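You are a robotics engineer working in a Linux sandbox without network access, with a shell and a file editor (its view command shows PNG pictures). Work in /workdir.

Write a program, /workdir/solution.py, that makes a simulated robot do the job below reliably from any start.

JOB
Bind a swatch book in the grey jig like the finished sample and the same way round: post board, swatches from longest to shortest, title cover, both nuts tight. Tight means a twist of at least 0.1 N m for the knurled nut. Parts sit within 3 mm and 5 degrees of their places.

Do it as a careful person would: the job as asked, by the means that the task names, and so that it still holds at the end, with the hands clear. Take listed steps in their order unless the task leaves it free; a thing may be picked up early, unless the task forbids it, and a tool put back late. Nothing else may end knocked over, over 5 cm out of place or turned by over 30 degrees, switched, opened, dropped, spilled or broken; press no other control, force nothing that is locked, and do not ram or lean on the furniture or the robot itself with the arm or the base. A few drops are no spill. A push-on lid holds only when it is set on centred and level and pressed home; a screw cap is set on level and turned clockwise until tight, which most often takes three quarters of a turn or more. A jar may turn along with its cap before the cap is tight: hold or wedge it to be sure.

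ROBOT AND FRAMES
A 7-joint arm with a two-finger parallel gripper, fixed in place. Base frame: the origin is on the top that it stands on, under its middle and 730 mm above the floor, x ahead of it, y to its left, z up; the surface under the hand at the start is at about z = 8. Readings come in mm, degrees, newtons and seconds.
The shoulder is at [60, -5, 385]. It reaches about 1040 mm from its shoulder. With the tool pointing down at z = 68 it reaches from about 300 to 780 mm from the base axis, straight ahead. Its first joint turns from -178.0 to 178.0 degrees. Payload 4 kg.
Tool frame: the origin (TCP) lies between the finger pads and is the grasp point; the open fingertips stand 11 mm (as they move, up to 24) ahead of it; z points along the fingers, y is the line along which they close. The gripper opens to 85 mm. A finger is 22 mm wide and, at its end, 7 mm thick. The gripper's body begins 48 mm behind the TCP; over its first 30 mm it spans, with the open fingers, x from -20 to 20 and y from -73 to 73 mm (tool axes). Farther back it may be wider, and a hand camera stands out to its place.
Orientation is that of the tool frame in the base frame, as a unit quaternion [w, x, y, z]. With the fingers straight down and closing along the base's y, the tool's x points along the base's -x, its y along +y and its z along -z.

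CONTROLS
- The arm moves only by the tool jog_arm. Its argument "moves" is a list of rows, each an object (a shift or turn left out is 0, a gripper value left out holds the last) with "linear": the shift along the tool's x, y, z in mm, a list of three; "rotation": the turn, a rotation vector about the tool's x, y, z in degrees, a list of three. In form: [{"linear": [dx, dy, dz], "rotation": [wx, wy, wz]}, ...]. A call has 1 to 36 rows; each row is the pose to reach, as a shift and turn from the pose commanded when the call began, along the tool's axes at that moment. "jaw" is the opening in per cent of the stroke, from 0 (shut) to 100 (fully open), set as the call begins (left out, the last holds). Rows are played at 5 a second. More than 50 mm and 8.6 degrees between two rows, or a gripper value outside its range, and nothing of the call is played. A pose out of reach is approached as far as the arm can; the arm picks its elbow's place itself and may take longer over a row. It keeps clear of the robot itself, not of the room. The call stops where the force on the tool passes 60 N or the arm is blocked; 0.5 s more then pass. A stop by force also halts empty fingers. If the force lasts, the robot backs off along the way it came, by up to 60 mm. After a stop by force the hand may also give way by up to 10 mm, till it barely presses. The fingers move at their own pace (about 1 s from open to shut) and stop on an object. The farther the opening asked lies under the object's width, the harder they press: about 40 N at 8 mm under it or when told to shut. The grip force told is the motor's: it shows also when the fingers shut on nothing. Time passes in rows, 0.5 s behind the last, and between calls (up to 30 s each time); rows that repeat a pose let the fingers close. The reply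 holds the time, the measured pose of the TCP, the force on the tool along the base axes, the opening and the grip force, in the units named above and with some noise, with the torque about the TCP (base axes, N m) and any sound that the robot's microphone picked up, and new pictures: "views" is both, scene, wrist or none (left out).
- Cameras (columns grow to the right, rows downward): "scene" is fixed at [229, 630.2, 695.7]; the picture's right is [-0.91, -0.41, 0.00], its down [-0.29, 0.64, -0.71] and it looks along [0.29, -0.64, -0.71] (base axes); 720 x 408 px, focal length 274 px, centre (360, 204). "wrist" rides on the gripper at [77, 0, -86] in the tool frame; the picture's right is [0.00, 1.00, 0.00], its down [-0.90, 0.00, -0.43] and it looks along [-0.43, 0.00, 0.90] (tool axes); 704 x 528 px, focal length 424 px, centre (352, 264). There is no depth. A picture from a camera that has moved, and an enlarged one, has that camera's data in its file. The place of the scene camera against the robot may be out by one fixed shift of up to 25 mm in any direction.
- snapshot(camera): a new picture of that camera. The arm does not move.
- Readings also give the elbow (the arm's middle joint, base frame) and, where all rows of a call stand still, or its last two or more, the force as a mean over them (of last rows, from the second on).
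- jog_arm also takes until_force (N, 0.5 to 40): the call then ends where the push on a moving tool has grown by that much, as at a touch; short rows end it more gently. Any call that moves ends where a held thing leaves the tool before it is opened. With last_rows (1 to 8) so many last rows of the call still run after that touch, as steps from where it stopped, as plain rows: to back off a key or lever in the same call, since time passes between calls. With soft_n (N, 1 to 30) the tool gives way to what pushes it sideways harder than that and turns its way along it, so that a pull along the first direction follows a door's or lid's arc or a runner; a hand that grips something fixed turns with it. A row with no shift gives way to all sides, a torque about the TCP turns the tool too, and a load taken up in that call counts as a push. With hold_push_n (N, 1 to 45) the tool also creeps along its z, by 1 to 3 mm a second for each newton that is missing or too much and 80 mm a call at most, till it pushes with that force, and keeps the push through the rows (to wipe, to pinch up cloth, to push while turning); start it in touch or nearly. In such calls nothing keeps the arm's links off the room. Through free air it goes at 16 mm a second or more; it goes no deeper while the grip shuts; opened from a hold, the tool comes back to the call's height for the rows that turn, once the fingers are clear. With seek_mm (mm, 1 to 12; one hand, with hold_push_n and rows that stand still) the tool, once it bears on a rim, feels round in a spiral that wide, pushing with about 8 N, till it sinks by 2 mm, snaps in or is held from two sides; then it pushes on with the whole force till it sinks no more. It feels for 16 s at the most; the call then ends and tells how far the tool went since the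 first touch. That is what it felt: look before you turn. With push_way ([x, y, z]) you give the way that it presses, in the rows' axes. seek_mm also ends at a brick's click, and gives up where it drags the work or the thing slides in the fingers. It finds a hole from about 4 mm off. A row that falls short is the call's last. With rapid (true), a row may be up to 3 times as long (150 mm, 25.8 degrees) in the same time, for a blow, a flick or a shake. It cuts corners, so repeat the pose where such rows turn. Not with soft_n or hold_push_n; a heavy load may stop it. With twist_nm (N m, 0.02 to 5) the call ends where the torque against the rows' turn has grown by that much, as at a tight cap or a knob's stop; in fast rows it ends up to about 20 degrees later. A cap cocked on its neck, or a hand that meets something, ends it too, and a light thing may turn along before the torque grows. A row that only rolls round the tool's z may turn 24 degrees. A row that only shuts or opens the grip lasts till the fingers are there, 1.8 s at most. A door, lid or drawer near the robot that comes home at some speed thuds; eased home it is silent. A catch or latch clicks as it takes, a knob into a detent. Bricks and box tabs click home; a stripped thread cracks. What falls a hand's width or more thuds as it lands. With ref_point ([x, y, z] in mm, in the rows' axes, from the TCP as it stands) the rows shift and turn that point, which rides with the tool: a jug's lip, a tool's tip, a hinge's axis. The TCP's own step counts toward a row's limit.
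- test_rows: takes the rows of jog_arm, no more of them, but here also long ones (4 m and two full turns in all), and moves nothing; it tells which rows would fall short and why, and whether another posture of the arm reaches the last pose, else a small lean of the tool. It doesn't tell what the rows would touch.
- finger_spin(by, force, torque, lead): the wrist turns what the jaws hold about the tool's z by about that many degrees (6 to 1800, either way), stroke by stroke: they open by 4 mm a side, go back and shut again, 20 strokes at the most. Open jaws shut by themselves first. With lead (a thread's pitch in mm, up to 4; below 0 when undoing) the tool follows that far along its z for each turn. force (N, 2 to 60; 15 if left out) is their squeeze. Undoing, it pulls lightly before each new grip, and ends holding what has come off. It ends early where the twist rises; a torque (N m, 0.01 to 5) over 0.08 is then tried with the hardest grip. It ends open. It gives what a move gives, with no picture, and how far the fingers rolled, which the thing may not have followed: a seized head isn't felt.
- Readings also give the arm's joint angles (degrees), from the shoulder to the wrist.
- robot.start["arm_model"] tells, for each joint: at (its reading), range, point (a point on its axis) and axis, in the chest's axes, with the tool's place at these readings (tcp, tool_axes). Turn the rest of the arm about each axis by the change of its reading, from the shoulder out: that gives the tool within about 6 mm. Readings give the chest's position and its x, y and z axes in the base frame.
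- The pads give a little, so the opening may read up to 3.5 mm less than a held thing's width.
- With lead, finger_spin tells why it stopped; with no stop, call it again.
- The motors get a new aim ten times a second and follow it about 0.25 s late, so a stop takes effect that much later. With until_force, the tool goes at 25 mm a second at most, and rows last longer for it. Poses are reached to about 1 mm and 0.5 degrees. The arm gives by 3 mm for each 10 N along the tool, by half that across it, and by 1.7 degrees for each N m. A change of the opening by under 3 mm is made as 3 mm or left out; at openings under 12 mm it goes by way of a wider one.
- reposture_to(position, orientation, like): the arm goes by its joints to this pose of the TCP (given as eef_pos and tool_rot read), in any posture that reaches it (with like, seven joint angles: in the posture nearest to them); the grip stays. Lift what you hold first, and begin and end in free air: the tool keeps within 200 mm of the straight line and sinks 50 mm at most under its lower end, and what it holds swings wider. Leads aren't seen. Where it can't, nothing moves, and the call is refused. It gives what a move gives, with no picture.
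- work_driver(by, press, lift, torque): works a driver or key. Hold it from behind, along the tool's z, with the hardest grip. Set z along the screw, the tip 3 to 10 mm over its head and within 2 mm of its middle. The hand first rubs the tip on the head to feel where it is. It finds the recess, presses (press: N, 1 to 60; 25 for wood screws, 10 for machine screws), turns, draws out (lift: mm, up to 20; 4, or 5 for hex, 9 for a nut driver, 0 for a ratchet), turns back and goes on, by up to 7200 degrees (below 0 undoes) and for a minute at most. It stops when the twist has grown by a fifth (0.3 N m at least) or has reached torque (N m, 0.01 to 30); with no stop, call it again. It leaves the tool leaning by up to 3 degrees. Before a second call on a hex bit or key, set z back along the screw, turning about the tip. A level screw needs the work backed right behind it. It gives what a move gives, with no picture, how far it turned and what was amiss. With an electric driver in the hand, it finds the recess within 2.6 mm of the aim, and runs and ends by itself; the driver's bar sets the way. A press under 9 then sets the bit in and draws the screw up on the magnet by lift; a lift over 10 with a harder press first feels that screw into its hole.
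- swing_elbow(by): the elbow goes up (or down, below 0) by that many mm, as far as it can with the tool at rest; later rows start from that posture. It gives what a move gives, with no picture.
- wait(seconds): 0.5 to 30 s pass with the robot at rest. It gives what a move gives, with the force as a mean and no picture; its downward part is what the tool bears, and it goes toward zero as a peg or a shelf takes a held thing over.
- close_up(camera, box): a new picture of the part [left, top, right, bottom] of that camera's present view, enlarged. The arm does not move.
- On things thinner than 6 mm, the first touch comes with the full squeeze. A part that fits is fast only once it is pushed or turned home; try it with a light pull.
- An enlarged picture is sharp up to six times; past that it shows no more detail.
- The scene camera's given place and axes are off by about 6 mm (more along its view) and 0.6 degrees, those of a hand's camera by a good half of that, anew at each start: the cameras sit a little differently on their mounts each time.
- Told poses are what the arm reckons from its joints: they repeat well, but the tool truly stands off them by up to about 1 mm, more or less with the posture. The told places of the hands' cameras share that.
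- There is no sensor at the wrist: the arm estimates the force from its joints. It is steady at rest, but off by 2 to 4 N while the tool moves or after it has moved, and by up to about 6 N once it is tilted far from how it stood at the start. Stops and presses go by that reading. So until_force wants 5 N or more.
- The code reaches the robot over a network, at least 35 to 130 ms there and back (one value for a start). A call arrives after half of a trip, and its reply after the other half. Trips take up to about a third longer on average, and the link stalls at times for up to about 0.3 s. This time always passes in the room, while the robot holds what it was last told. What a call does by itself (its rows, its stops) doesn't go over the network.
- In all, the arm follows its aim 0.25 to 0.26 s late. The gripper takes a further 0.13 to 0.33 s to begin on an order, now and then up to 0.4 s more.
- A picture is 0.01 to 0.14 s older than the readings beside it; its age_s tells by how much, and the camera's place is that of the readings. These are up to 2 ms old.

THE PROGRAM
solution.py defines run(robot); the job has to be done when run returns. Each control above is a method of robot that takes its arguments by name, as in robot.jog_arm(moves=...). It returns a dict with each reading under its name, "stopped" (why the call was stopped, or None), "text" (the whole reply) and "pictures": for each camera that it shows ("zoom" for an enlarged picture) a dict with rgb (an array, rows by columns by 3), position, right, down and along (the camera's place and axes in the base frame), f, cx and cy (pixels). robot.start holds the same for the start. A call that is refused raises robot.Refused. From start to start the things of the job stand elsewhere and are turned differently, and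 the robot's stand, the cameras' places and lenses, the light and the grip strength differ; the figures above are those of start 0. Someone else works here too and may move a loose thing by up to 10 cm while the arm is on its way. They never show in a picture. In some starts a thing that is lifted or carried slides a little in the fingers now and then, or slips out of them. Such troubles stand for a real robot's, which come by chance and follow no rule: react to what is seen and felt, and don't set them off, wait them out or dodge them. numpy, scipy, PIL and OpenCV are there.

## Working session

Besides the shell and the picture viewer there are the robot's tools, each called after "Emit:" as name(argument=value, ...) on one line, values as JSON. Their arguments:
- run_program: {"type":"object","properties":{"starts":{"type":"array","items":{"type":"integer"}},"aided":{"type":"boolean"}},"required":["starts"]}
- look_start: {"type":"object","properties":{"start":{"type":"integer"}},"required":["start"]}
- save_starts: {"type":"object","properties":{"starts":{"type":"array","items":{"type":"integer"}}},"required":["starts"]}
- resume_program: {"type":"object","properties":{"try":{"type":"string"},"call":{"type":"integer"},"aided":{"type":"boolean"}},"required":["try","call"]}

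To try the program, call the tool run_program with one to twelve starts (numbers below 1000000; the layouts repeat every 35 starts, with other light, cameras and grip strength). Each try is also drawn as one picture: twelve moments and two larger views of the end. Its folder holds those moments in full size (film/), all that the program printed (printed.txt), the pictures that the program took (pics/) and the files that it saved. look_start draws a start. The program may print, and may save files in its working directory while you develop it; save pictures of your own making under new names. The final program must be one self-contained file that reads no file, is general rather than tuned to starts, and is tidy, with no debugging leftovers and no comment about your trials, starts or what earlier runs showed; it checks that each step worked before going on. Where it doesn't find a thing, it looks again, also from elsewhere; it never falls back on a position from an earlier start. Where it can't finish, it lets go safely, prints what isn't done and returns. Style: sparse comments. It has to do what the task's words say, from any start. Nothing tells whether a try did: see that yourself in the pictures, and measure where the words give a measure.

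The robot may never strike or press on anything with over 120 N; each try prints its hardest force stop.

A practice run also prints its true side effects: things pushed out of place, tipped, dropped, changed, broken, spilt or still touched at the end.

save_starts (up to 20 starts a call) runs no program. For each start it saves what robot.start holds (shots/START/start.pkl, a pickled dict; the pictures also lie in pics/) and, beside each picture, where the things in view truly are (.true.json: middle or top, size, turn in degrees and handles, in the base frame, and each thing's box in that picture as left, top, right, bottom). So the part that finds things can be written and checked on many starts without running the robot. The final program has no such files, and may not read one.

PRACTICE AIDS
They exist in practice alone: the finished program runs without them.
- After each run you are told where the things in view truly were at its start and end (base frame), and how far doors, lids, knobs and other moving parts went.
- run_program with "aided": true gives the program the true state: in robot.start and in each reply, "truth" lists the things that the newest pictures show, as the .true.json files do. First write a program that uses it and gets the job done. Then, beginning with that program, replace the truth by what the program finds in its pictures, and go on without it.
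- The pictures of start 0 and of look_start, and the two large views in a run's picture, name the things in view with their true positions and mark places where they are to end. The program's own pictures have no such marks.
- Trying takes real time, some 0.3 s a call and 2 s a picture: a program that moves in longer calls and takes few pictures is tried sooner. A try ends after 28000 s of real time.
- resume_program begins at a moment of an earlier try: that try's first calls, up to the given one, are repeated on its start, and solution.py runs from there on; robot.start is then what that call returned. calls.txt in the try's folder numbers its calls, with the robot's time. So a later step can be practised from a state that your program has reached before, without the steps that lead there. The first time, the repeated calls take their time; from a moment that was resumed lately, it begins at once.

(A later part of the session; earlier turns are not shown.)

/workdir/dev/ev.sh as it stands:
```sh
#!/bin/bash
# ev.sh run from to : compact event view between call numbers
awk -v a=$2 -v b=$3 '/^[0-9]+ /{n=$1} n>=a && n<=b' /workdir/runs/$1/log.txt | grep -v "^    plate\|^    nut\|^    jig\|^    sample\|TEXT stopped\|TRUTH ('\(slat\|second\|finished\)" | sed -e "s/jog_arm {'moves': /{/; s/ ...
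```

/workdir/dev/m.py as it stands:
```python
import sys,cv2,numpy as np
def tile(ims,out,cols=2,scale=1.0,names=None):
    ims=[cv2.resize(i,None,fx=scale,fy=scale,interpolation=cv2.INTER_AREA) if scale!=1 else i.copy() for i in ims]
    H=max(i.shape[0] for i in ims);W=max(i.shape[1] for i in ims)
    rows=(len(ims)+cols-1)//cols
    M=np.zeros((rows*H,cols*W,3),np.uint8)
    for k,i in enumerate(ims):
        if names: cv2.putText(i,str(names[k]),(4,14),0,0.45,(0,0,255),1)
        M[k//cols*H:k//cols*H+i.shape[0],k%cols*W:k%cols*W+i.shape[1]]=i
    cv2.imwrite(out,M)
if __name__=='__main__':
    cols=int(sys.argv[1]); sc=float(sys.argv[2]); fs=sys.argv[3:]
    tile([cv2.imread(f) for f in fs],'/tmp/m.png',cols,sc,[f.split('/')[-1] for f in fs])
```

Emit:
resume_program(try="026_start72", call=257, aided=true)

```text
start 72: the program ran to its end; ended at 558 s after 28 calls; force stops 0; side effects: none; picture: runs/047_start72/film.png
truly, at the start (base frame, mm): post board middle [545.0, 303.0, 31.0], turned 145.0 degrees; paper swatch middle [307.0, 115.0, 10.0], turned -162.0 degrees; paper swatch middle [736.0, 248.0, 10.0], turned 180.0 degrees; paper swatch middle [255.0, 275.0, 10.0], turned -162.0 degrees; paper swatch middle [735.0, 80.0, 10.0], turned 180.0 degrees; paper swatch middle [333.0, 35.0, 10.0], turned -162.0 degrees; paper swatch middle [736.0, 332.0, 10.0], turned 180.0 degrees; paper swatch middle [736.0, 164.0, 10.0], turned 180.0 degrees; title cover middle [281.0, 195.0, 10.0], turned -162.0 degrees; knurled nut middle [332.0, 381.0, 6.0], turned 112.0 degrees; knurled nut middle [553.0, 76.0, 6.0], turned -84.0 degrees; slat rest middle [529.0, 322.0, 4.0], turned 175.0 degrees; slat rest middle [736.0, 206.0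, 4.0], turned 180.0 degrees; slat rest middle [294.0, 155.0, 4.0], turned -162.0 degrees
truly, at the end (base frame, mm): post board middle [530.0, 140.0, 31.0], turned -180.0 degrees; paper swatch middle [535.0, 140.0, 13.0], turned -180.0 degrees; paper swatch middle [541.0, 140.0, 18.0], turned -180.0 degrees; paper swatch middle [546.0, 140.0, 22.0], turned 180.0 degrees; paper swatch middle [551.0, 140.0, 26.0], turned 180.0 degrees; paper swatch middle [556.0, 140.0, 31.0], turned 179.0 degrees; paper swatch middle [560.0, 139.0, 35.0], turned 180.0 degrees; paper swatch middle [566.0, 139.0, 40.0], turned 180.0 degrees; title cover middle [281.0, 195.0, 10.0], turned -162.0 degrees; knurled nut middle [332.0, 381.0, 6.0], turned 112.0 degrees; knurled nut middle [553.0, 76.0, 6.0], turned -84.0 degrees; finished sample middle [536.0, -16.0, 37.0], turned 167.0 degrees; slat rest middle [736.0, 206.0, 4.0], turned 180.0 degrees; slat rest middle [531.0, 342.0, 4.0], turned -167.0 degrees; slat rest middle [294.0, 155.0, 4.0], turned -162.0 degrees
The swatch book is bound and both nuts are tight.
```

```bash
cd /workdir; for d in $(ls runs | tail -4); do echo == $d; grep "^## \(hover\|swing\|drag\|TROUBLE\|lane\)\|hold_push" runs/$d/log.txt | sed -e "s/  */ /g; s/ M \[.*q \[[^]]*\]//; s/, 'push_way[^]]*\]//" | cut -c1-130; done
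```

```text
== 044_start13
## hover title cover [537.13 203.62 4.46 -8.74 -0.59 -4.42] 0.78
## swing [475.33 208.86 24.68 180. 0. 85.58] [37.59 32.2 0. ]
7 jog_arm {'moves': 34, 'hold_push_n': 6.0} t 566.2 [547.6, 253.3, 26.5] F [-1.4, -1.8, 5.1] 
## hover title cover [594.73 232.89 -0.12 0.04 0.04 -8.2 ] 0.9
== 045_start74
## hover title cover [556.68 173.61 25.73 -67.85 -0. -0.19] 0.87
## swing [494.7 181.12 34.18 180. 0. 89.81] [35.11 34.89 0. ]
9 jog_arm {'moves': 34, 'hold_push_n': 6.0} t 457.6 [560.3, 231.3, 34.8] F [-1.6, -0.6, 0.2] 
## hover title cover [592.78 195.02 8.65 -18.96 0.08 2.07] 0.75
## swing [530.79 193.76 24.68 180. 0. 92.07] [33.71 36.24 0. ]
18 jog_arm {'moves': 34, 'hold_push_n': 6.0} t 491.3 [588.1, 246.4, 24.1] F [-0.8, 0.1, 0.8] 
## hover title cover [638.9 208.23 -0.02 0.04 0. -6.39] 0.87
== 046_start22
## hover title cover [548.22 181.34 21.4 -54.18 0.14 0.15] 0.83
## swing [ 610.22 183.94 41.18 -180. 0. 90.15] [-35.09 34.91 0. ]
7 jog_arm {'moves': 34, 'hold_push_n': 6.0} t 477.1 [541.6, 234.2, 41.8] F [1.4, -0.5, 1.3] 
## hover title cover [534.83 194.29 5.32 -11.07 -0.81 -0.26] 0.69
## swing [596.78 194.58 24.68 180. 0. 89.74] [-34.84 35.16 -0. ]
16 jog_arm {'moves': 34, 'hold_push_n': 6.0} t 515.6 [546.4, 244.6, 24.1] F [0.8, 1.3, 1.6] 
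## hover title cover [498.73 212.89 4.58 -5.87 2.24 22.94] 0.78
## hover title cover [498.64 212.85 4.27 -5.76 2.37 23.04] 0.74
## TROUBLE ('title cover',) the arm stopped: stopped in row 8: the held thing left the tool; the commanded pose is now the measure
## hover title cover [544.71 197.98 8.45 0.11 -0.33 -1.74] 0.71
## drag [544.69 197.97 35.13 180. 0. 22.72] [-10. 17.32 0. ]
37 jog_arm {'moves': 34, 'hold_push_n': 5.0} t 568.9 [535.5, 214.7, 32.8] F [0.0, -1.9, 4.9] 
## hover title cover [541.88 208.99 5.31 1.1 -6.24 -4.61] 0.8
## drag [541.55 208.96 31.97 180. 0. 23.96] [-73.61 42.5 0. ]
45 jog_arm {'moves': 34, 'hold_push_n': 8.0} t 593.7 [469.3, 251.3, 27.0] F [2.9, -2.1, 7.8] 
## hover title cover [480.26 242.45 -0.67 0.11 -0.02 -3.31] 0.83
== 047_start72
## hover red swatch [557.79 179.49 21.59 -50.34 -0.06 -0.05] 0.94
## swing [485.79 183.01 34.18 180. 0. 89.95] [35.03 34.97 0. ]
7 jog_arm {'moves': 34, 'hold_push_n': 6.0} t 520.9 [585.9, 232.3, 33.8] F [2.2, -1.8, 2.2] 
## hover red swatch [708.11 368.75 8.92 -0.14 -0.01 58.55] 0.95
```

```bash
cd /workdir; dev/ev.sh 047_start72 2 14 "T ('paper swatch', (1[1-6]\|T ('post\|T ('title\|T ('knurled"; grep "TRUTH ('slat" runs/047_start72/log.txt | cut -c1-140; grep -A1 "hold_push" runs/047_start72/log.txt | cut -c1-400; python3 dev/pv.py 2 1 047_start72:2,10,11 2>&1 | tail -2; cat dev/pv.py | head -20
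```

```text
2 {5, jaw: 77.5, V} [530.6, 180.1, 163.9] F [3.3, -2.5, 3] w 66.5 0.1 
## hover red swatch [557.79 179.49 21.59 -50.34 -0.06 -0.05] 0.94
## grip red swatch [ -7.78 0. 19.49 180. -8. 0. ] 58.4
## swing [485.79 183.01 34.18 180. 0. 89.95] [35.03 34.97 0. ]
3 {18, jaw: 0.0} [485.9, 182.7, 164.3] F [2.6, 0.1, 0.7] w 0.0 14.8 
4 {3} [486, 182.7, 74.2] F [2, -2, 2.4] w 0.0 14.8 
5 {20, uf: 6.0} [486.1, 182.3, 34.3] F [2.8, -2.6, 1.3] w 0.0 15.2 
6 {10, uf: 6.0} [506.2, 181.8, 34.4] F [1.8, -1.7, 0.5] w 0.0 14.8 
7 {34, 'hold_push_n': 6} [585.9, 232.3, 33.8] F [2.2, -1.8, 2.2] w 0.0 14.7 
8 {2} [585.8, 233, 68.8] F [2.1, -0.8, 2.4] w 0.0 15.2 
9 {3} [585, 231.6, 135.1] F [1.7, -1.9, 1.2] w 0.0 14.3 
10 {17, jaw: 100, V} [571.7, 213.9, 229.9] F [3.2, -1.7, 0.2] w 85.2 0.0 
 T ('paper swatch', (104, 54, 4)) ([705, 365, 10], -121, 0, [8, 13])
## grip red swatch [ -9.16 0. 19.59 180. -12. 0. ] 1.7
11 {12, jaw: 77.5, V} [688.6, 339.4, 150.5] F [2.1, -1.9, 0.5] w 66.5 0.0 
## hover red swatch [708.11 368.75 8.92 -0.14 -0.01 58.55] 0.95
## grip red swatch [ -9.16 0. 19.59 180. -12. 0. ] 1.7
12 {6, jaw: 77.5, V} [700, 357.1, 51.9] F [1.9, -0.7, 3.6] w 66.5 0.2 
## close red swatch [708.03 369.24 8.94 -0.13 -0.02 58.56] 0.95
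13 {1} [701.9, 359.3, 43.5] F [2.7, -2.1, 4.1] w 66.5 0.1 
14 {6, uf: 6.0} [702.9, 361.5, 26.7] F [1.4, -2.8, 4.9] w 66.5 0.1 
      TRUTH ('slat rest', (132.0, 76.0, 8.0)) ([529.0, 322.0, 4.0], 175.0, 0, [0.0, 8.0])
      TRUTH ('slat rest', (68.0, 330.0, 8.0)) ([736.0, 206.0, 4.0], 180.0, 0, [0.0, 8.0])
      TRUTH ('slat rest', (68.0, 330.0, 8.0)) ([294.0, 155.0, 4.0], -162.0, 0, [0.0, 8.0])
      TRUTH ('slat rest', (68.0, 330.0, 8.0)) ([736.0, 206.0, 4.0], 180.0, 0, [0.0, 8.0])
      TRUTH ('slat rest', (68.0, 330.0, 8.0)) ([294.0, 155.0, 4.0], -162.0, 0, [0.0, 8.0])
      TRUTH ('slat rest', (132.0, 76.0, 8.0)) ([531.0, 342.0, 4.0], -167.0, 0, [0.0, 8.0])
      TRUTH ('slat rest', (68.0, 330.0, 8.0)) ([736.0, 206.0, 4.0], 180.0, 0, [0.0, 8.0])
      TRUTH ('slat rest', (68.0, 330.0, 8.0)) ([294.0, 155.0, 4.0], -162.0, 0, [0.0, 8.0])
      TRUTH ('slat rest', (68.0, 330.0, 8.0)) ([736.0, 206.0, 4.0], 180.0, 0, [0.0, 8.0])
      TRUTH ('slat rest', (68.0, 330.0, 8.0)) ([294.0, 155.0, 4.0], -162.0, 0, [0.0, 8.0])
      TRUTH ('slat rest', (68.0, 330.0, 8.0)) ([736.0, 206.0, 4.0], 180.0, 0, [0.0, 8.0])
      TRUTH ('slat rest', (68.0, 330.0, 8.0)) ([294.0, 155.0, 4.0], -162.0, 0, [0.0, 8.0])
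      TRUTH ('slat rest', (68.0, 330.0, 8.0)) ([736.0, 206.0, 4.0], 180.0, 0, [0.0, 8.0])
      TRUTH ('slat rest', (68.0, 330.0, 8.0)) ([294.0, 155.0, 4.0], -162.0, 0, [0.0, 8.0])
      TRUTH ('slat rest', (68.0, 330.0, 8.0)) ([736.0, 206.0, 4.0], 180.0, 0, [0.0, 8.0])
      TRUTH ('slat rest', (68.0, 330.0, 8.0)) ([294.0, 155.0, 4.0], -162.0, 0, [0.0, 8.0])
7 jog_arm {'moves': 34, 'hold_push_n': 6.0, 'push_way': [-8.6411744544032e-18, 0.999999999999, 0.0]} t 520.9 [585.9, 232.3, 33.8] F [2.2, -1.8, 2.2] M [0.24, 0.22, -0.14] w 0.0 14.7 q [10, 66, -27, 76, 36, 46, 42] 
8 jog_arm {'moves': 2} t 522.0 [585.8, 233.0, 68.8] F [2.1, -0.8, 2.4] M [0.11, 0.33, -0.15] w 0.0 15.2 q [9, 62, -28, 77, 34, 49, 43] 
import sys,pickle,cv2,numpy as np
sys.path.insert(0,'/workdir/dev')
from m import tile
# pv.py cols scale run:call ...
cols,sc=int(sys.argv[1]),float(sys.argv[2]); ims=[];C={}
for a in sys.argv[3:]:
    run,n=a.split(':')
    if run not in C: C[run]=dict(pickle.load(open(f'/workdir/runs/{run}/pics.pkl','rb')))
    for k in n.split(','): ims.append((f'{run}:{k}',cv2.imdecode(C[run][int(k)]['pictures']['wrist']['rgb'],1)[:,:,::-1].copy()))
tile([i for _,i in ims],'/tmp/m.png',cols,sc,[n for n,_ in ims])
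```

View /workdir/runs/047_start72/film.png

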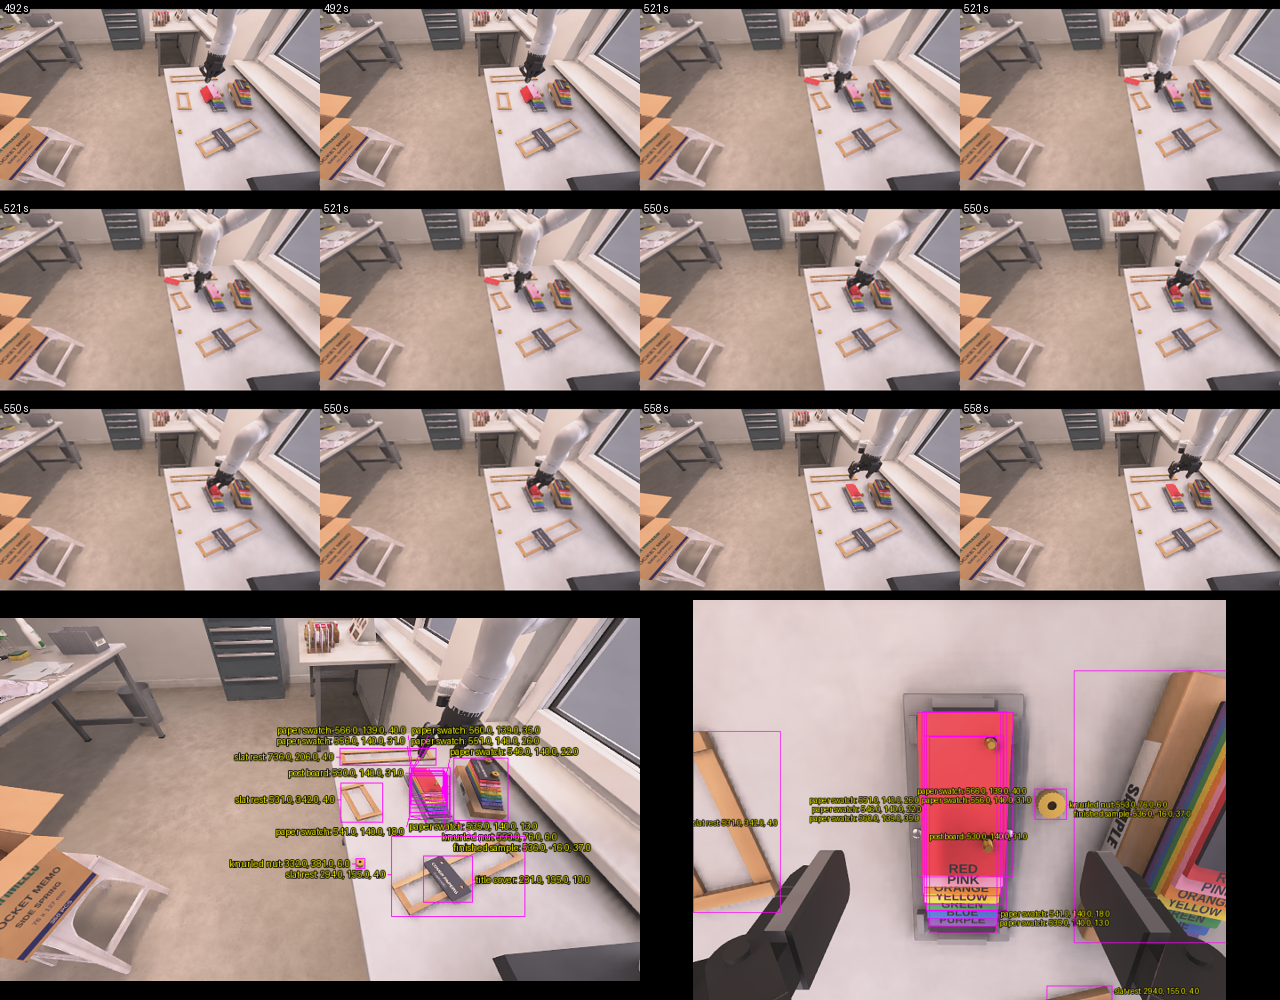

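```bash
cd /workdir && cp -r src src_v3i && grep -n "def " src/g_job.py && sed -n '/def way_out/,/def bind/p' src/g_job.py
```

```text
18:def way_up(take, by):
24:def end_grips(name):
34:def tipping(name, grip):
48:def nut_depth(nut):
54:def nut_take(nut, yaw, pitch):
61:def lowest_finger(grip):
66:def fit_for_post(grip):
71:    def __init__(self, robot):
79:    def tried(self, take):
83:    def missed(self, reason):
87:    def lift(self, by):
91:    def let_go(self, opening):
98:    def plate_grips(self, name):
114:    def slats(self, view, points, name):
118:    def choose_grip(self, name, view=None):
133:        def surcharge(grip):
148:    def way_out(self, name, view, shifts, floor, surcharge=lambda shift: 0):
157:        def drawback(shift):
166:    def choose_touch(self, name, options, shift):
174:    def bear_along(self, T, shift, way, force):
186:    def drag(self, name, view):
204:    def swing(self, name, view):
211:        def touch(shift):
227:    def refit_loose(self, name, view):
231:    def approach_plate(self, name):
265:    def pick_plate(self, name):
295:    def held_plate(self, name, grip, view):
305:    def free_lane(self, length, poses):
317:        def surcharge(spot):
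328:    def turn_over(self, name, grip):
340:    def lay_board(self, grip):
354:    def bring_beside(self, name, grip):
362:    def thread(self, name, grip):
391:    def press(self, point, level):
404:    def seated(self, name):
431:    def in_book(self, name):
435:    def bind(self, name):
455:    def nut_takes(self, nut):
461:    def choose_take(self, nut, view=None, takes=None):
471:        def surcharge(take):
480:    def pick_nut(self):
508:    def hover_over(self, take, opening):
512:    def free_nut(self, nut):
530:    def grasp_nut(self):
536:    def take_nut(self, take):
562:    def route(self, goal):
577:    def held_nut(self, grip, view):
588:    def best_yaw(self, place, *tools):
602:    def regrip_nut(self, grip):
623:    def set_nut(self, k, grip):
654:    def start_nut(self, k, grip):
664:    def sight_screwed(self, k):
674:    def gap_under(self, nut):
677:    def reach_for(self, nut, roll=0.0):
687:    def run_down(self, nut):
696:    def take_off(self, nut):
709:    def screw_on(self, k):
724:    def snug(self, k):
737:    def recover(self):
752:    def attempt(self, step, *arguments):
767:    def work(self):
777:def run(robot):
    def way_out(self, name, view, shifts, floor, surcharge=lambda shift: 0):
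        """The one of these shifts that best brings a plate into the open, to lie at the floor's level."""
        pose, (length, thickness) = self.plates[name], PLATES[name]
        solids = self.obstacles(pose[:3, 3], plate=name)
        face = apply(pose, grid(np.linspace(HEAD - length, HEAD, 15), np.linspace(-27, 27, 7), [thickness]))
        along = MIDDLE[name] + np.linspace(-1, 1, 7) * (length / 2 if self.face_down else 16)
        room = apply(levelled(pose, floor), grid(along, np.r_[-47:-30:4, 31:48:4], [3]))
        downhill = pose[:3, 2] * (1, 1, 0) * (90 if tilt_of(pose) > 25 else 25)

        def drawback(shift):
            way = np.vstack([face + t * shift for t in (0.25, 0.5, 0.75, 1)])
            end = np.vstack([face * (1, 1, 0) + (floor + 2) * UP, room]) + shift
            wood = 80 * self.slats(view, room + shift, name) + 120 * self.slats(view, way[way[:, 2] < 12], name)
            return (10 * max(0, -clearance(way, solids)) + np.clip(10 - clearance(end, solids), 0, 25) + surcharge(shift)
                    + wood * (floor == 0) + 0.05 * max(0, norm((face.mean(0) + shift - self.centre)[:2]) - 180))

        return cheapest([(0.06 * norm(s) - downhill @ unit(s), s) for s in shifts], drawback)[1]

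    def choose_touch(self, name, options, shift):
        """Of the (cost, pose) options for the shut fingers, the best one to make that shift from, with its cost."""
        hand, solids = hand_points(0), self.obstacles(self.plates[name][:3, 3], plate=name)
        strains = [self.arm.strain(T, frame(shift) @ T, raised(T, 60)) for _, T in options]
        options = [(cost + 6 * strain + 100 * (strain > 1), T) for (cost, T), strain in zip(options, strains)]
        return cheapest(options, lambda T: sum(4 * np.clip(3 - clearance(apply(T, hand) + t * shift, solids), 0, 10)
                                               for t in (0, 0.25)))

    def bear_along(self, T, shift, way, force):
        """Brings the shut fingers down to T, and shifts them while they keep pushing that way."""
        arm = self.arm
        arm.move(raised(T, max(arm.aim[2, 3] - T[2, 3], 60)), opening=0, hold=4)
        arm.move(raised(T, 40))
        if not arm.feel(T):
            arm.feel(frame(20 * way) @ T)
        rows = [frame(t * shift) @ arm.aim for t in np.linspace(0, 1, 34)]
        arm.play(rows, hold_push_n=force, push_way=(way @ T[:3, :3]).tolist())
        arm.aim = arm.pose
        arm.move(frame(-3 * way) @ arm.aim, raised(arm.aim, 35))

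    def drag(self, name, view):
        """Draws a plate into the open under the shut fingers; returns its shift."""
        arm, pose, thickness = self.arm, self.plates[name], PLATES[name][1]
        # A rest may follow the plate, so there the drag is short and light.
        on_rest = tilt_of(pose) < 3 and abs(pose[2, 3] - REST_TOP) < 2
        floor, force, sizes = (REST_TOP, 5.0, [20]) if on_rest else (0.0, 8.0, [25, 40, 60, 85, 110])
        shift = self.way_out(name, view, [size * way for size in sizes for way in ring(1.0, 24)], floor)
        options = []
        for along, across, roll, pitch in grid([0, -20, 20], range(-18, 19, 6), range(-90, 91, 30), [0, -15, 15, -30, 30]):
            spot = apply(pose, (MIDDLE[name] + along, across, thickness))
            T = backed(frame(spot, down(arm.bearing(spot) + roll, pitch)), tip_ahead(0))
            # The fingers slide off a slope unless they press high.
            options.append((0.1 * np.hypot(along, across) - 0.6 * spot[2] + 0.2 * abs(pitch) + 0.01 * abs(roll), T))
        T = self.choose_touch(name, options, shift)[1]
        say("drag", show(T), shift)  #D
        self.bear_along(T, shift, -UP, force)
        return shift

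    def swing(self, name, view):
        """Swings one end of a leaning plate downhill, with the shut fingers pushing on that end; returns its shift."""
        pose, (length, thickness) = self.plates[name], PLATES[name]
        axis = unit(pose[:3, 0] * (1, 1, 0))
        aside = -np.sign(pose[2, 1]) * np.cross(UP, axis)
        tip = grid([-11, 0, 11], [-7, 0, 7], [tip_ahead(0)])

        def touch(shift):
            options = []
            for across, height, quarter in grid(range(-18, 19, 6), [1, 10.5, 17.5], range(0, 360, 90)):
                spot = apply(pose, (MIDDLE[name] - np.sign(shift @ axis) * (length / 2 + 15), across, thickness))
                if height == 1 or height < spot[2] - 2:
                    T = backed(frame((*spot[:2], height), down(yaw_of(pose) + quarter)), tip_ahead(0))
                    wood = 60 * self.slats(view, apply(T, tip), name) * (height < REST_TOP)
                    options.append((0.2 * abs(across) + 0.2 * height + 2 * (quarter % 180 == 0) + wood, T))
            return self.choose_touch(name, options, shift)

        shift = self.way_out(name, view, [35 * (aside + axis), 35 * (aside - axis)], 0.0, lambda shift: touch(shift)[0])
        T = touch(shift)[1]
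        say("swing", show(T), shift)  #D
        self.bear_along(T, 50 * aside, np.sign(shift @ axis) * axis, 6.0)
        return shift

    def refit_loose(self, name, view):
        solids = self.sample_solids() + self.book_solids()
        return refit_plate(name, self.plates[name], view, ASKEW if name == BOARD else LYING, ASKEW, solids, self.face_down)

    def approach_plate(self, name):
        """Looks at the plate from above till it lies where it was last seen; returns the grip to take."""
        arm, moves = self.arm, 0
        for _ in range(6):
            expected = self.plates[name]
            middle = apply(expected, (MIDDLE[name], 0, 0))
            grip, cost = self.choose_grip(name)
            above = expected @ grip
            if cost >= BLOCKED:
                above = frame(middle + 20 * UP, down(arm.bearing(middle) + np.clip(arm.roll_of(above), -100, 100), 10))
            arm.rise(TRAVEL)
            view = arm.look(backed(above, HOVER), opening=66)
            fit = self.refit_loose(name, view)
            if fit.quality < GOOD:
                other = self.sight_plate(name, view, middle, 130)
                fit = other if other and other.quality > fit.quality else fit
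            if fit.quality < FAIR:
                self.mirages.append(middle)
                self.locate_plate(name)
                continue
            say("hover", name, show(fit.pose), round(fit.quality, 2))  #D
            self.plates[name] = fit.pose
            self.face_down = self.round > 0 and untitled(view, fit.pose) if name == COVER else fit.face_down
            grip, cost = self.choose_grip(name, view)
            if name != BOARD and (cost >= BLOCKED or self.misses >= 2):
                self.takes, self.misses = [], 0
                leans = abs(fit.pose[2, 1]) > 0.09 and moves % 3 < 2
                self.plates[name] = frame((self.swing if leans else self.drag)(name, view)) @ fit.pose
                self.locate_plate(name)
                moves += 1
            elif apart(fit.pose, expected)[0] < 6 and apart(fit.pose, expected)[1] < 5:
                return grip
        raise Trouble(f"the {name} cannot be reached")

    def pick_plate(self, name):
        """Takes a swatch by its long edges, or the board by its inner post; returns the grip."""
        arm, thickness = self.arm, PLATES[name][1]
        opening, width, gap = (30.0, 2 * POST_R, 38) if name == BOARD else (66.0, WIDTH, 14)
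        grip = self.approach_plate(name)
        take = self.plates[name] @ grip
        self.takes.append(take)
        fit = self.refit_loose(name, arm.look(backed(take, 85), backed(take, gap + 9), opening=opening))
        say("close", name, show(fit.pose), round(fit.quality, 2))  #D
        if fit.quality < 0.3:
            raise Trouble(f"the {name} has moved")
        pose = self.plates[name] = fit.pose if tilt_of(fit.pose) > 1 else levelled(fit.pose, fit.pose[2, 3])
        # The fingertips move ahead as they shut, so the open ones feel that much deeper.
        reach = tip_ahead(width) - tip_ahead(opening)
        arm.move(backed(pose @ grip, gap))
        take = arm.trimmed(pose @ grip)
        if arm.feel(backed(take, -reach), step=3.0):
            short = max(0.0, reach - RECOIL - offset(take, arm.aim)[2])
            if short > (10 if name == BOARD else thickness - 0.8):
                self.missed(f"something is in the way beside the {name}")
            take = backed(take, short)
        arm.move(take, free=False)
        arm.grip(max(0.0, width - 5.5))
        if not arm.holds() or abs(arm.opening - width + 0.8) > 2.5:
            self.missed(f"the fingers missed the {name}")
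        grip = inv(pose) @ arm.pose
        self.lost = self.plates.pop(name)
        self.lift(max(CARRY - pose[2, 3], 30))
        return grip

    def held_plate(self, name, grip, view):
        """The grip as it is now."""
        firm = firmness(1.0, (1, 1, 2)) if name == BOARD else GRIPPED
        loose = firmness(5, 12) if name == BOARD else SLID
        fit = refit_plate(name, view.tool @ inv(grip), view, firm, loose)
        say("held", name, show(inv(fit.pose) @ view.tool), round(fit.quality, 2))  #D
        if not self.arm.holds() or fit.quality < 0.3:
            raise Trouble(f"the {name} is not properly in the fingers")
        return inv(fit.pose) @ view.tool

    def free_lane(self, length, poses):
        """A frame on the table with that much room along its x, where the tool poses given in it are easy."""
        arm, solids = self.arm, self.obstacles(self.jig[:3, 3])
        lane = grid(np.linspace(-10, length + 10, 12), range(-45, 46, 15), [4])
        hand = np.vstack([apply(T, hand_points(66)[::5]) for T in poses])
        options = []
        for x, y, way in grid(range(-180, 181, 20), range(-130, 131, 20), range(85, 276, 19)):
            middle = self.jig[:3, 3] + (x, y, 0)
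            spot = flat(*middle, arm.bearing(middle) + way) @ frame((-length / 2, 0, 0))
            strain = arm.strain(*[spot @ T for T in poses])
            options.append((8 * strain + 100 * (strain > 1) + 0.02 * np.hypot(x, y), spot))

        def surcharge(spot):
            cost = 3 * np.clip(6 - clearance(apply(spot, lane), solids), 0, 30)
            if cost < 15:
                cost += 3 * np.clip(10 - clearance(apply(spot, hand), solids), 0, 30)
                return cost + 40 * share([self.overview], "wood", apply(spot, lane))
            return cost + 130

        cost, spot = cheapest(options, surcharge)
        say("lane", show(spot), round(cost, 1))  #D
        return spot

    def turn_over(self, name, grip):
        arm, poses = self.arm, tipping(name, grip)
        spot = self.free_lane(PLATES[name][0], [poses[k] for k in (0, 1, 6, -1)])
        above, on_edge, *arc = [spot @ T for T in poses]
        arm.rise(above[2, 3])
        arm.move(upright(arm.aim), above, raised(on_edge, 45), raised(on_edge, 20), step=25, swing=6)
        self.way_back = None
        arm.feel(raised(on_edge, -20))
        say("foot", arm.aim[2, 3] - on_edge[2, 3])  #D
        arm.play([raised(T, arm.aim[2, 3] - on_edge[2, 3]) for T in arc], until_force=25)
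        self.let_go(70)

    def lay_board(self, grip):
        arm = self.arm
        grip = self.held_plate(BOARD, grip, arm.look(raised(self.book, CARRY - JIG_TOP) @ grip, step=25))
        view = arm.look(raised(self.book, 18) @ grip, step=25)
        grip = self.held_plate(BOARD, grip, view)
        fit = refit_jig(self.jig, [view], SHAPES[BOARD].solids(view.tool @ inv(grip)))
        say("jig", show(fit.pose), fit.quality)  #D
        if fit.quality > 0.5 and apart(fit.pose, self.jig)[0] < (12 if self.round else 3):
            self.jig = levelled(fit.pose if self.round else between(self.jig, fit.pose, 0.5), 0)
            self.book = self.jig @ BOARD_IN_JIG
        arm.move(arm.trimmed(raised(self.book, 10) @ grip), hold=1)
        arm.feel(arm.trimmed(raised(self.book, -1.5) @ grip), step=1.5)
        self.let_go(30)

    def bring_beside(self, name, grip):
        """Carries a plate round the book to its open side; returns the view from there."""
        x, y, _ = (inv(self.book) @ self.arm.aim @ inv(grip))[:3, 3]
        ends = np.clip(x, -195, PLATES[name][0] + 21)
        way = [(ends, 80)] * bool(y < 80 and ends != x) + [(-30, 80), (-30, 62)]
        poses = [self.book @ frame((*place, CARRY - JIG_TOP)) @ grip for place in way]
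        return self.arm.look(*[T for T in poses[:-1] if self.arm.strain(T) < 1], poses[-1], step=30)

    def thread(self, name, grip):
        arm = self.arm
        view = self.bring_beside(name, grip)
        grip = self.held_plate(name, grip, view)
        book = self.sight_posts(view, SHAPES[name].solids(view.tool @ inv(grip)))
        arm.move(raised(book, POST_TOP + 18) @ grip, step=20)
        for dx, dy in NUDGES:
            aim = book @ frame((dx, dy, 0))
            grip = self.held_plate(name, grip, arm.look(raised(aim, POST_TOP + 6) @ grip, step=15))
            arm.move(arm.trimmed(raised(aim, POST_TOP + 3) @ grip), hold=1)
            arm.feel(arm.trimmed(raised(aim, POST_TOP - 6) @ grip), step=1.5)
            view = arm.look(free=False)
            grip = self.held_plate(name, grip, view)
            heights = apply(inv(book) @ view.tool @ inv(grip), np.c_[PINS, (0, 0)])[:, 2]
            say("holes at", heights, show(inv(book) @ view.tool @ inv(grip)))  #D
            if heights.max() < POST_TOP - 3.2:
                break
            arm.move(raised(arm.aim, 10))
        else:
            raise Trouble(f"the {name} does not go onto the posts")
        self.way_back = None
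        self.plates[name] = raised(book, LEVEL[name])
        for force in (6.0, 12.0):
            left = (arm.pose @ inv(grip))[2, 3] - JIG_TOP - LEVEL[name]
            if left > 4 or force == 6:
                arm.feel(raised(arm.aim, -left - 0.5), force, step=2.5)
        say("left", (arm.pose @ inv(grip))[2, 3] - JIG_TOP - LEVEL[name])  #D
        self.let_go(66)

    def press(self, point, level):
        """Pushes on the book with shut fingers; tells whether they met it at that level."""
        arm = self.arm
        arm.rise(110)
        T = self.book @ frame((*point, level + tip_ahead(0)), down(0))
        arm.move(frame((*T[:2, 3], arm.aim[2, 3]), T[:3, :3]), opening=0, hold=5)
        arm.move(raised(T, POST_TOP + 8 - level))
        arm.feel(raised(T, -2), 12.0)
        say("pressed", arm.pose[2, 3] - T[2, 3])  #D
        met = abs(arm.pose[2, 3] - T[2, 3]) < 1.3
        arm.rise(110)
        return met

    def seated(self, name):
        """Looks whether the plate lies in its place, and presses it home if it hangs."""
        goal = raised(self.book, LEVEL[name])
        level, felt = firmness(1.0, 0.5), False
        for again in (False, True, True):
            self.arm.rise(100)
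            view = self.arm.look(goal @ frame((MIDDLE[name], 0, 100), down(0, 8)), opening=STROKE)
            # What the fingers have felt at its level need not be seen as exactly.
            fit, slack = refit_plate(name, goal, view, level, level if felt else ASKEW), 1.6 if felt else 1.0
            step = offset(goal, fit.pose) / slack
            say("seated", name, show(inv(goal) @ fit.pose), round(fit.quality, 2))  #D
            if fit.quality * slack > FAIR and norm(step[:2]) < 2.2 and -2.0 < step[2] < 1.6 and tilt_of(fit.pose) < 1.8:
                if name == BOARD:
                    self.book = levelled(fit.pose, JIG_TOP)
                return True
            if fit.quality < GOOD:
                fit = self.sight_plate(name, view, goal[:3, 3], 100) or fit
            if fit.quality > FAIR and not self.is_bound(fit.pose):
                self.plates[name] = fit.pose
                if not self.in_book(name):
                    return False
            elif again:
                self.plates.pop(name, None)
                return False
            felt = self.press((-57, 0) if name == BOARD else (0, -13), LEVEL[name] + PLATES[name][1])
        return False

    def in_book(self, name):
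        pins = apply(inv(self.book) @ self.plates[name], np.c_[PINS, (0, 0)])
        return norm(pins[:, :2] - PINS, axis=1).max() < 3.5 and pins[:, 2].max() < (8 if name == BOARD else POST_TOP)

    def bind(self, name):
```

```bash
cd /workdir && cat build.py && cat dev/ev.sh && ls runs | tail -30
```

```text
import glob,sys,re
src=''.join(open(f).read() for f in sorted(glob.glob('/workdir/src/*.py')))
if 'final' in sys.argv:
    src=''.join(l for l in src.splitlines(True) if not l.rstrip().endswith('#D'))
else:
    for f in sys.argv[1:]: src+='\n'+open(f).read()
    src+='\n'+open('/workdir/dev/debug.py').read()
compile(src,'solution.py','exec')
open('/workdir/solution.py','w').write(src.rstrip()+'\n')
print(len(src.splitlines()),'lines')
#!/bin/bash
# ev.sh run from to : compact event view between call numbers
awk -v a=$2 -v b=$3 '/^[0-9]+ /{n=$1} n>=a && n<=b' /workdir/runs/$1/log.txt | grep -v "^    plate\|^    nut\|^    jig\|^    sample\|TEXT stopped\|TRUTH ('\(slat\|second\|finished\)" | sed -e "s/jog_arm {'moves': /{/; s/ M \[[^]]*\]//; s/'views': 'wrist'/V/; s/; the commanded pose.*//; s/the force on the tool changed by as much as was asked/force/; s/ q \[[^]]*\]//; s/ t [0-9.]* / /; s/'until_force'/uf/; s/'jaw'/jaw/; s/^ *TRUTH/  T/; s/\.0\([],)]\)/\1/g; s/  */ /g; s/, 'push_way[^]]*\]//" | grep -v "${4:-XXXX}" | cut -c1-150
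026_start68
026_start69
026_start70
026_start71
026_start72
026_start73
026_start74
026_start75
026_start76
027_start72
028_start74
029_start22
030_start76
031_start70
032_start69
033_start32
034_start13
035_start74
036_start22
037_start13
038_start72
039_start76
040_start70
041_start13
042_start74
043_start22
044_start13
045_start74
046_start22
047_start72
```

```bash
cd /workdir && head -60 runs/047_start72/log.txt | cut -c1-420; ls runs/047_start72 runs/047_start72/film | head -40
```

```text
1 jog_arm {'moves': 5, 'jaw': 100.0, 'views': 'wrist'} t 495.0 [551.2, 139.5, 230.0] F [1.2, -1.8, 1.4] M [0.11, 0.38, 0.08] w 85.2 0.0 q [17, 30, -2, 104, 12, 32, -29] 
      TRUTH ('post board', (174.0, 54.0, 46.0)) ([530.0, 140.0, 31.0], 180.0, 0, [8.0, 54.0])
      TRUTH ('paper swatch', (164.0, 54.0, 4.0)) ([535.0, 140.0, 13.0], -180.0, 0, [11.0, 15.0])
      TRUTH ('paper swatch', (154.0, 54.0, 4.0)) ([541.0, 140.0, 18.0], -180.0, 0, [15.0, 20.0])
      TRUTH ('paper swatch', (144.0, 54.0, 4.0)) ([546.0, 140.0, 22.0], 180.0, 0, [20.0, 24.0])
      TRUTH ('paper swatch', (134.0, 54.0, 4.0)) ([551.0, 140.0, 27.0], 180.0, 0, [24.0, 29.0])
      TRUTH ('paper swatch', (124.0, 54.0, 4.0)) ([556.0, 140.0, 31.0], 179.0, 0, [29.0, 33.0])
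      TRUTH ('paper swatch', (114.0, 54.0, 4.0)) ([560.0, 139.0, 36.0], -180.0, 0, [33.0, 38.0])
      TRUTH ('paper swatch', (104.0, 54.0, 4.0)) ([552.0, 182.0, 22.0], -180.0, 50, [0.0, 44.0])
      TRUTH ('title cover', (94.0, 54.0, 3.0)) ([281.0, 195.0, 10.0], -162.0, 0, [8.0, 11.0])
      TRUTH ('knurled nut', (20.0, 19.0, 11.0)) ([332.0, 381.0, 6.0], 112.0, 0, [0.0, 11.0])
      TRUTH ('knurled nut', (20.0, 19.0, 11.0)) ([553.0, 76.0, 6.0], -84.0, 0, [0.0, 11.0])
      TRUTH ('finished sample', (200.0, 84.0, 73.0)) ([536.0, -16.0, 37.0], 167.0, 0, [0.0, 73.0])
      TRUTH ('slat rest', (132.0, 76.0, 8.0)) ([529.0, 322.0, 4.0], 175.0, 0, [0.0, 8.0])
      TRUTH ('slat rest', (68.0, 330.0, 8.0)) ([736.0, 206.0, 4.0], 180.0, 0, [0.0, 8.0])
      TRUTH ('slat rest', (68.0, 330.0, 8.0)) ([294.0, 155.0, 4.0], -162.0, 0, [0.0, 8.0])
    plate red swatch  [557.61 172.71  17.41 -25.91  -0.79  -0.09] 0.32 [0.74, 0.39, 0.93, 0.15, 0.43, 0.0] 0.79
    plate red swatch BACK [547.64 172.82  17.07  26.21   0.34 179.89] 0.31 [0.4, 0.72, 0.14, 0.93, 0.41, 0.0] 0.79
    plate red swatch  [557.61 172.63  17.84 -25.88  -0.32   0.  ] 0.33 [0.73, 0.35, 0.93, 0.16, 0.47, 0.0] 0.79
    plate red swatch  [557.62 180.44  24.92  65.17  -2.09  -0.29] 0.3 [0.83, 0.17, 0.6, 0.91, 0.23, 0.0] 0.97
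    plate red swatch BACK [547.64 181.09  19.78 -64.51   1.58 179.79] 0.31 [0.19, 0.83, 0.91, 0.59, 0.22, 0.0] 0.97
    plate red swatch  [557.54 179.45  21.18 -50.43  -0.11  -0.01] 0.94 [0.92, 0.92, 0.93, 0.86, 0.92, 0.0] 0.98
    plate red swatch  [547.53 179.45  21.11  50.42   0.09 179.99] 0.34 [0.92, 0.92, 0.86, 0.93, 0.08, 0.0] 0.98
    plate red swatch BACK [557.53 179.46  21.09 -50.41  -0.07  -0.03] 0.34 [0.92, 0.92, 0.93, 0.86, 0.08, 0.0] 0.98
    plate red swatch BACK [547.53 179.45  21.13  50.42   0.13 179.96] 0.34 [0.92, 0.92, 0.86, 0.93, 0.08, 0.0] 0.98
## grip red swatch [ -7.78   0.    19.49 180.    -8.     0.  ] 59.4
2 jog_arm {'moves': 5, 'jaw': 77.5, 'views': 'wrist'} t 499.2 [530.6, 180.1, 163.9] F [3.3, -2.5, 3.0] M [0.25, 0.46, 0.11] w 66.5 0.1 q [22, 38, -2, 103, 11, 30, -34] 
      TRUTH ('slat rest', (68.0, 330.0, 8.0)) ([736.0, 206.0, 4.0], 180.0, 0, [0.0, 8.0])
      TRUTH ('slat rest', (68.0, 330.0, 8.0)) ([294.0, 155.0, 4.0], -162.0, 0, [0.0, 8.0])
    plate red swatch  [557.79 179.49  21.59 -50.34  -0.06  -0.05] 0.94 [0.92, 0.92, 0.93, 0.87, 0.93, 0.0] 0.98
## hover red swatch [557.79 179.49  21.59 -50.34  -0.06  -0.05] 0.94
## grip red swatch [ -7.78   0.    19.49 180.    -8.     0.  ] 58.4
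## swing [485.79 183.01  34.18 180.     0.    89.95] [35.03 34.97  0.  ]
3 jog_arm {'moves': 18, 'jaw': 0.0} t 505.1 [485.9, 182.7, 164.3] F [2.6, 0.1, 0.7] M [0.13, 0.47, -0.17] w 0.0 14.8 q [2, 44, -33, 100, 32, 46, 39] 
4 jog_arm {'moves': 3} t 506.4 [486.0, 182.7, 74.2] F [2.0, -2.0, 2.4] M [0.24, 0.25, 0.05] w 0.0 14.8 q [7, 53, -26, 102, 38, 35, 34] 
5 jog_arm {'moves': 20, 'until_force': 6.0} t 510.9 [486.1, 182.3, 34.3] F [2.8, -2.6, 1.3] M [0.31, 0.5, 0.04] w 0.0 15.2 q [9, 57, -22, 102, 40, 30, 32] 
6 jog_arm {'moves': 10, 'until_force': 6.0} t 513.5 [506.2, 181.8, 34.4] F [1.8, -1.7, 0.5] M [0.12, 0.23, -0.13] w 0.0 14.8 q [7, 58, -24, 98, 40, 33, 35] 
7 jog_arm {'moves': 34, 'hold_push_n': 6.0, 'push_way': [-8.6411744544032e-18, 0.999999999999, 0.0]} t 520.9 [585.9, 232.3, 33.8] F [2.2, -1.8, 2.2] M [0.24, 0.22, -0.14] w 0.0 14.7 q [10, 66, -27, 76, 36, 46, 42] 
8 jog_arm {'moves': 2} t 522.0 [585.8, 233.0, 68.8] F [2.1, -0.8, 2.4] M [0.11, 0.33, -0.15] w 0.0 15.2 q [9, 62, -28, 77, 34, 49, 43] 
9 jog_arm {'moves': 3} t 523.3 [585.0, 231.6, 135.1] F [1.7, -1.9, 1.2] M [0.29, 0.34, -0.14] w 0.0 14.3 q [8, 56, -31, 77, 31, 56, 45] 
10 jog_arm {'moves': 17, 'jaw': 100.0, 'views': 'wrist'} t 527.3 [571.7, 213.9, 229.9] F [3.2, -1.7, 0.2] M [0.31, 0.58, 0.02] w 85.2 0.0 q [24, 35, -3, 95, 14, 37, -36] 
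      TRUTH ('paper swatch', (114.0, 54.0, 4.0)) ([560.0, 139.0, 36.0], 180.0, 0, [33.0, 38.0])
      TRUTH ('paper swatch', (104.0, 54.0, 4.0)) ([705.0, 365.0, 10.0], -121.0, 0, [8.0, 13.0])
      TRUTH ('slat rest', (132.0, 76.0, 8.0)) ([531.0, 342.0, 4.0], -167.0, 0, [0.0, 8.0])
      TRUTH ('slat rest', (68.0, 330.0, 8.0)) ([736.0, 206.0, 4.0], 180.0, 0, [0.0, 8.0])
      TRUTH ('slat rest', (68.0, 330.0, 8.0)) ([294.0, 155.0, 4.0], -162.0, 0, [0.0, 8.0])
    plate red swatch  [708.39 369.14   8.45  -0.15  -0.    58.53] 0.91 [0.89, 0.82, 0.93, 0.9, 0.93, 0.0] 0.98
    plate red swatch  [ 703.19  360.66    8.39    0.07   -0.04 -121.48] 0.34 [0.81, 0.89, 0.9, 0.93, 0.09, 0.0] 0.98
    plate red swatch BACK [708.41 369.19   8.35  -0.09   0.04  58.52] 0.34 [0.89, 0.81, 0.93, 0.9, 0.08, 0.0] 0.98
    plate red swatch BACK [ 703.18  360.62    8.42    0.08   -0.02 -121.46] 0.35 [0.81, 0.89, 0.9, 0.93, 0.09, 0.0] 0.98
## grip red swatch [ -9.16   0.    19.59 180.   -12.     0.  ] 1.7
11 jog_arm {'moves': 12, 'jaw': 77.5, 'views': 'wrist'} t 530.7 [688.6, 339.4, 150.5] F [2.1, -1.9, 0.5] M [0.14, 0.21, 0.0] w 66.5 0.0 q [16, 65, -27, 52, 22, 57, 22] 
      TRUTH ('slat rest', (68.0, 330.0, 8.0)) ([736.0, 206.0, 4.0], 180.0, 0, [0.0, 8.0])
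    plate red swatch  [708.11 368.75   8.92  -0.14  -0.01  58.55] 0.95 [0.91, 0.92, 0.93, 0.92, 0.93, 0.0] 0.98
## hover red swatch [708.11 368.75   8.92  -0.14  -0.01  58.55] 0.95
## grip red swatch [ -9.16   0.    19.59 180.   -12.     0.  ] 1.7
12 jog_arm {'moves': 6, 'jaw': 77.5, 'views': 'wrist'} t 532.6 [700.0, 357.1, 51.9] F [1.9, -0.7, 3.6] M [-0.04, 0.48, -0.06] w 66.5 0.2 q [18, 75, -25, 46, 22, 52, 23] 
    plate red swatch  [708.03 369.24   8.94  -0.13  -0.02  58.56] 0.95 [0.92, 0.92, 0.93, 0.93, 0.93, 0.0] 0.97
## close red swatch [708.03 369.24   8.94  -0.13  -0.02  58.56] 0.95
13 jog_arm {'moves': 1} t 533.6 [701.9, 359.3, 43.5] F [2.7, -2.1, 4.1] M [0.07, 0.45, -0.02] w 66.5 0.1 q [19, 76, -25, 45, 22, 51, 23] 
runs/047_start72:
calls.txt
film
film.png
log.txt
pics
pics.pkl
printed.txt
solution.py

runs/047_start72/film:
00_492s.png
01_492s.png
02_521s.png
03_521s.png
04_521s.png
05_521s.png
06_550s.png
07_550s.png
08_550s.png
09_550s.png
10_558s.png
11_558s.png
```

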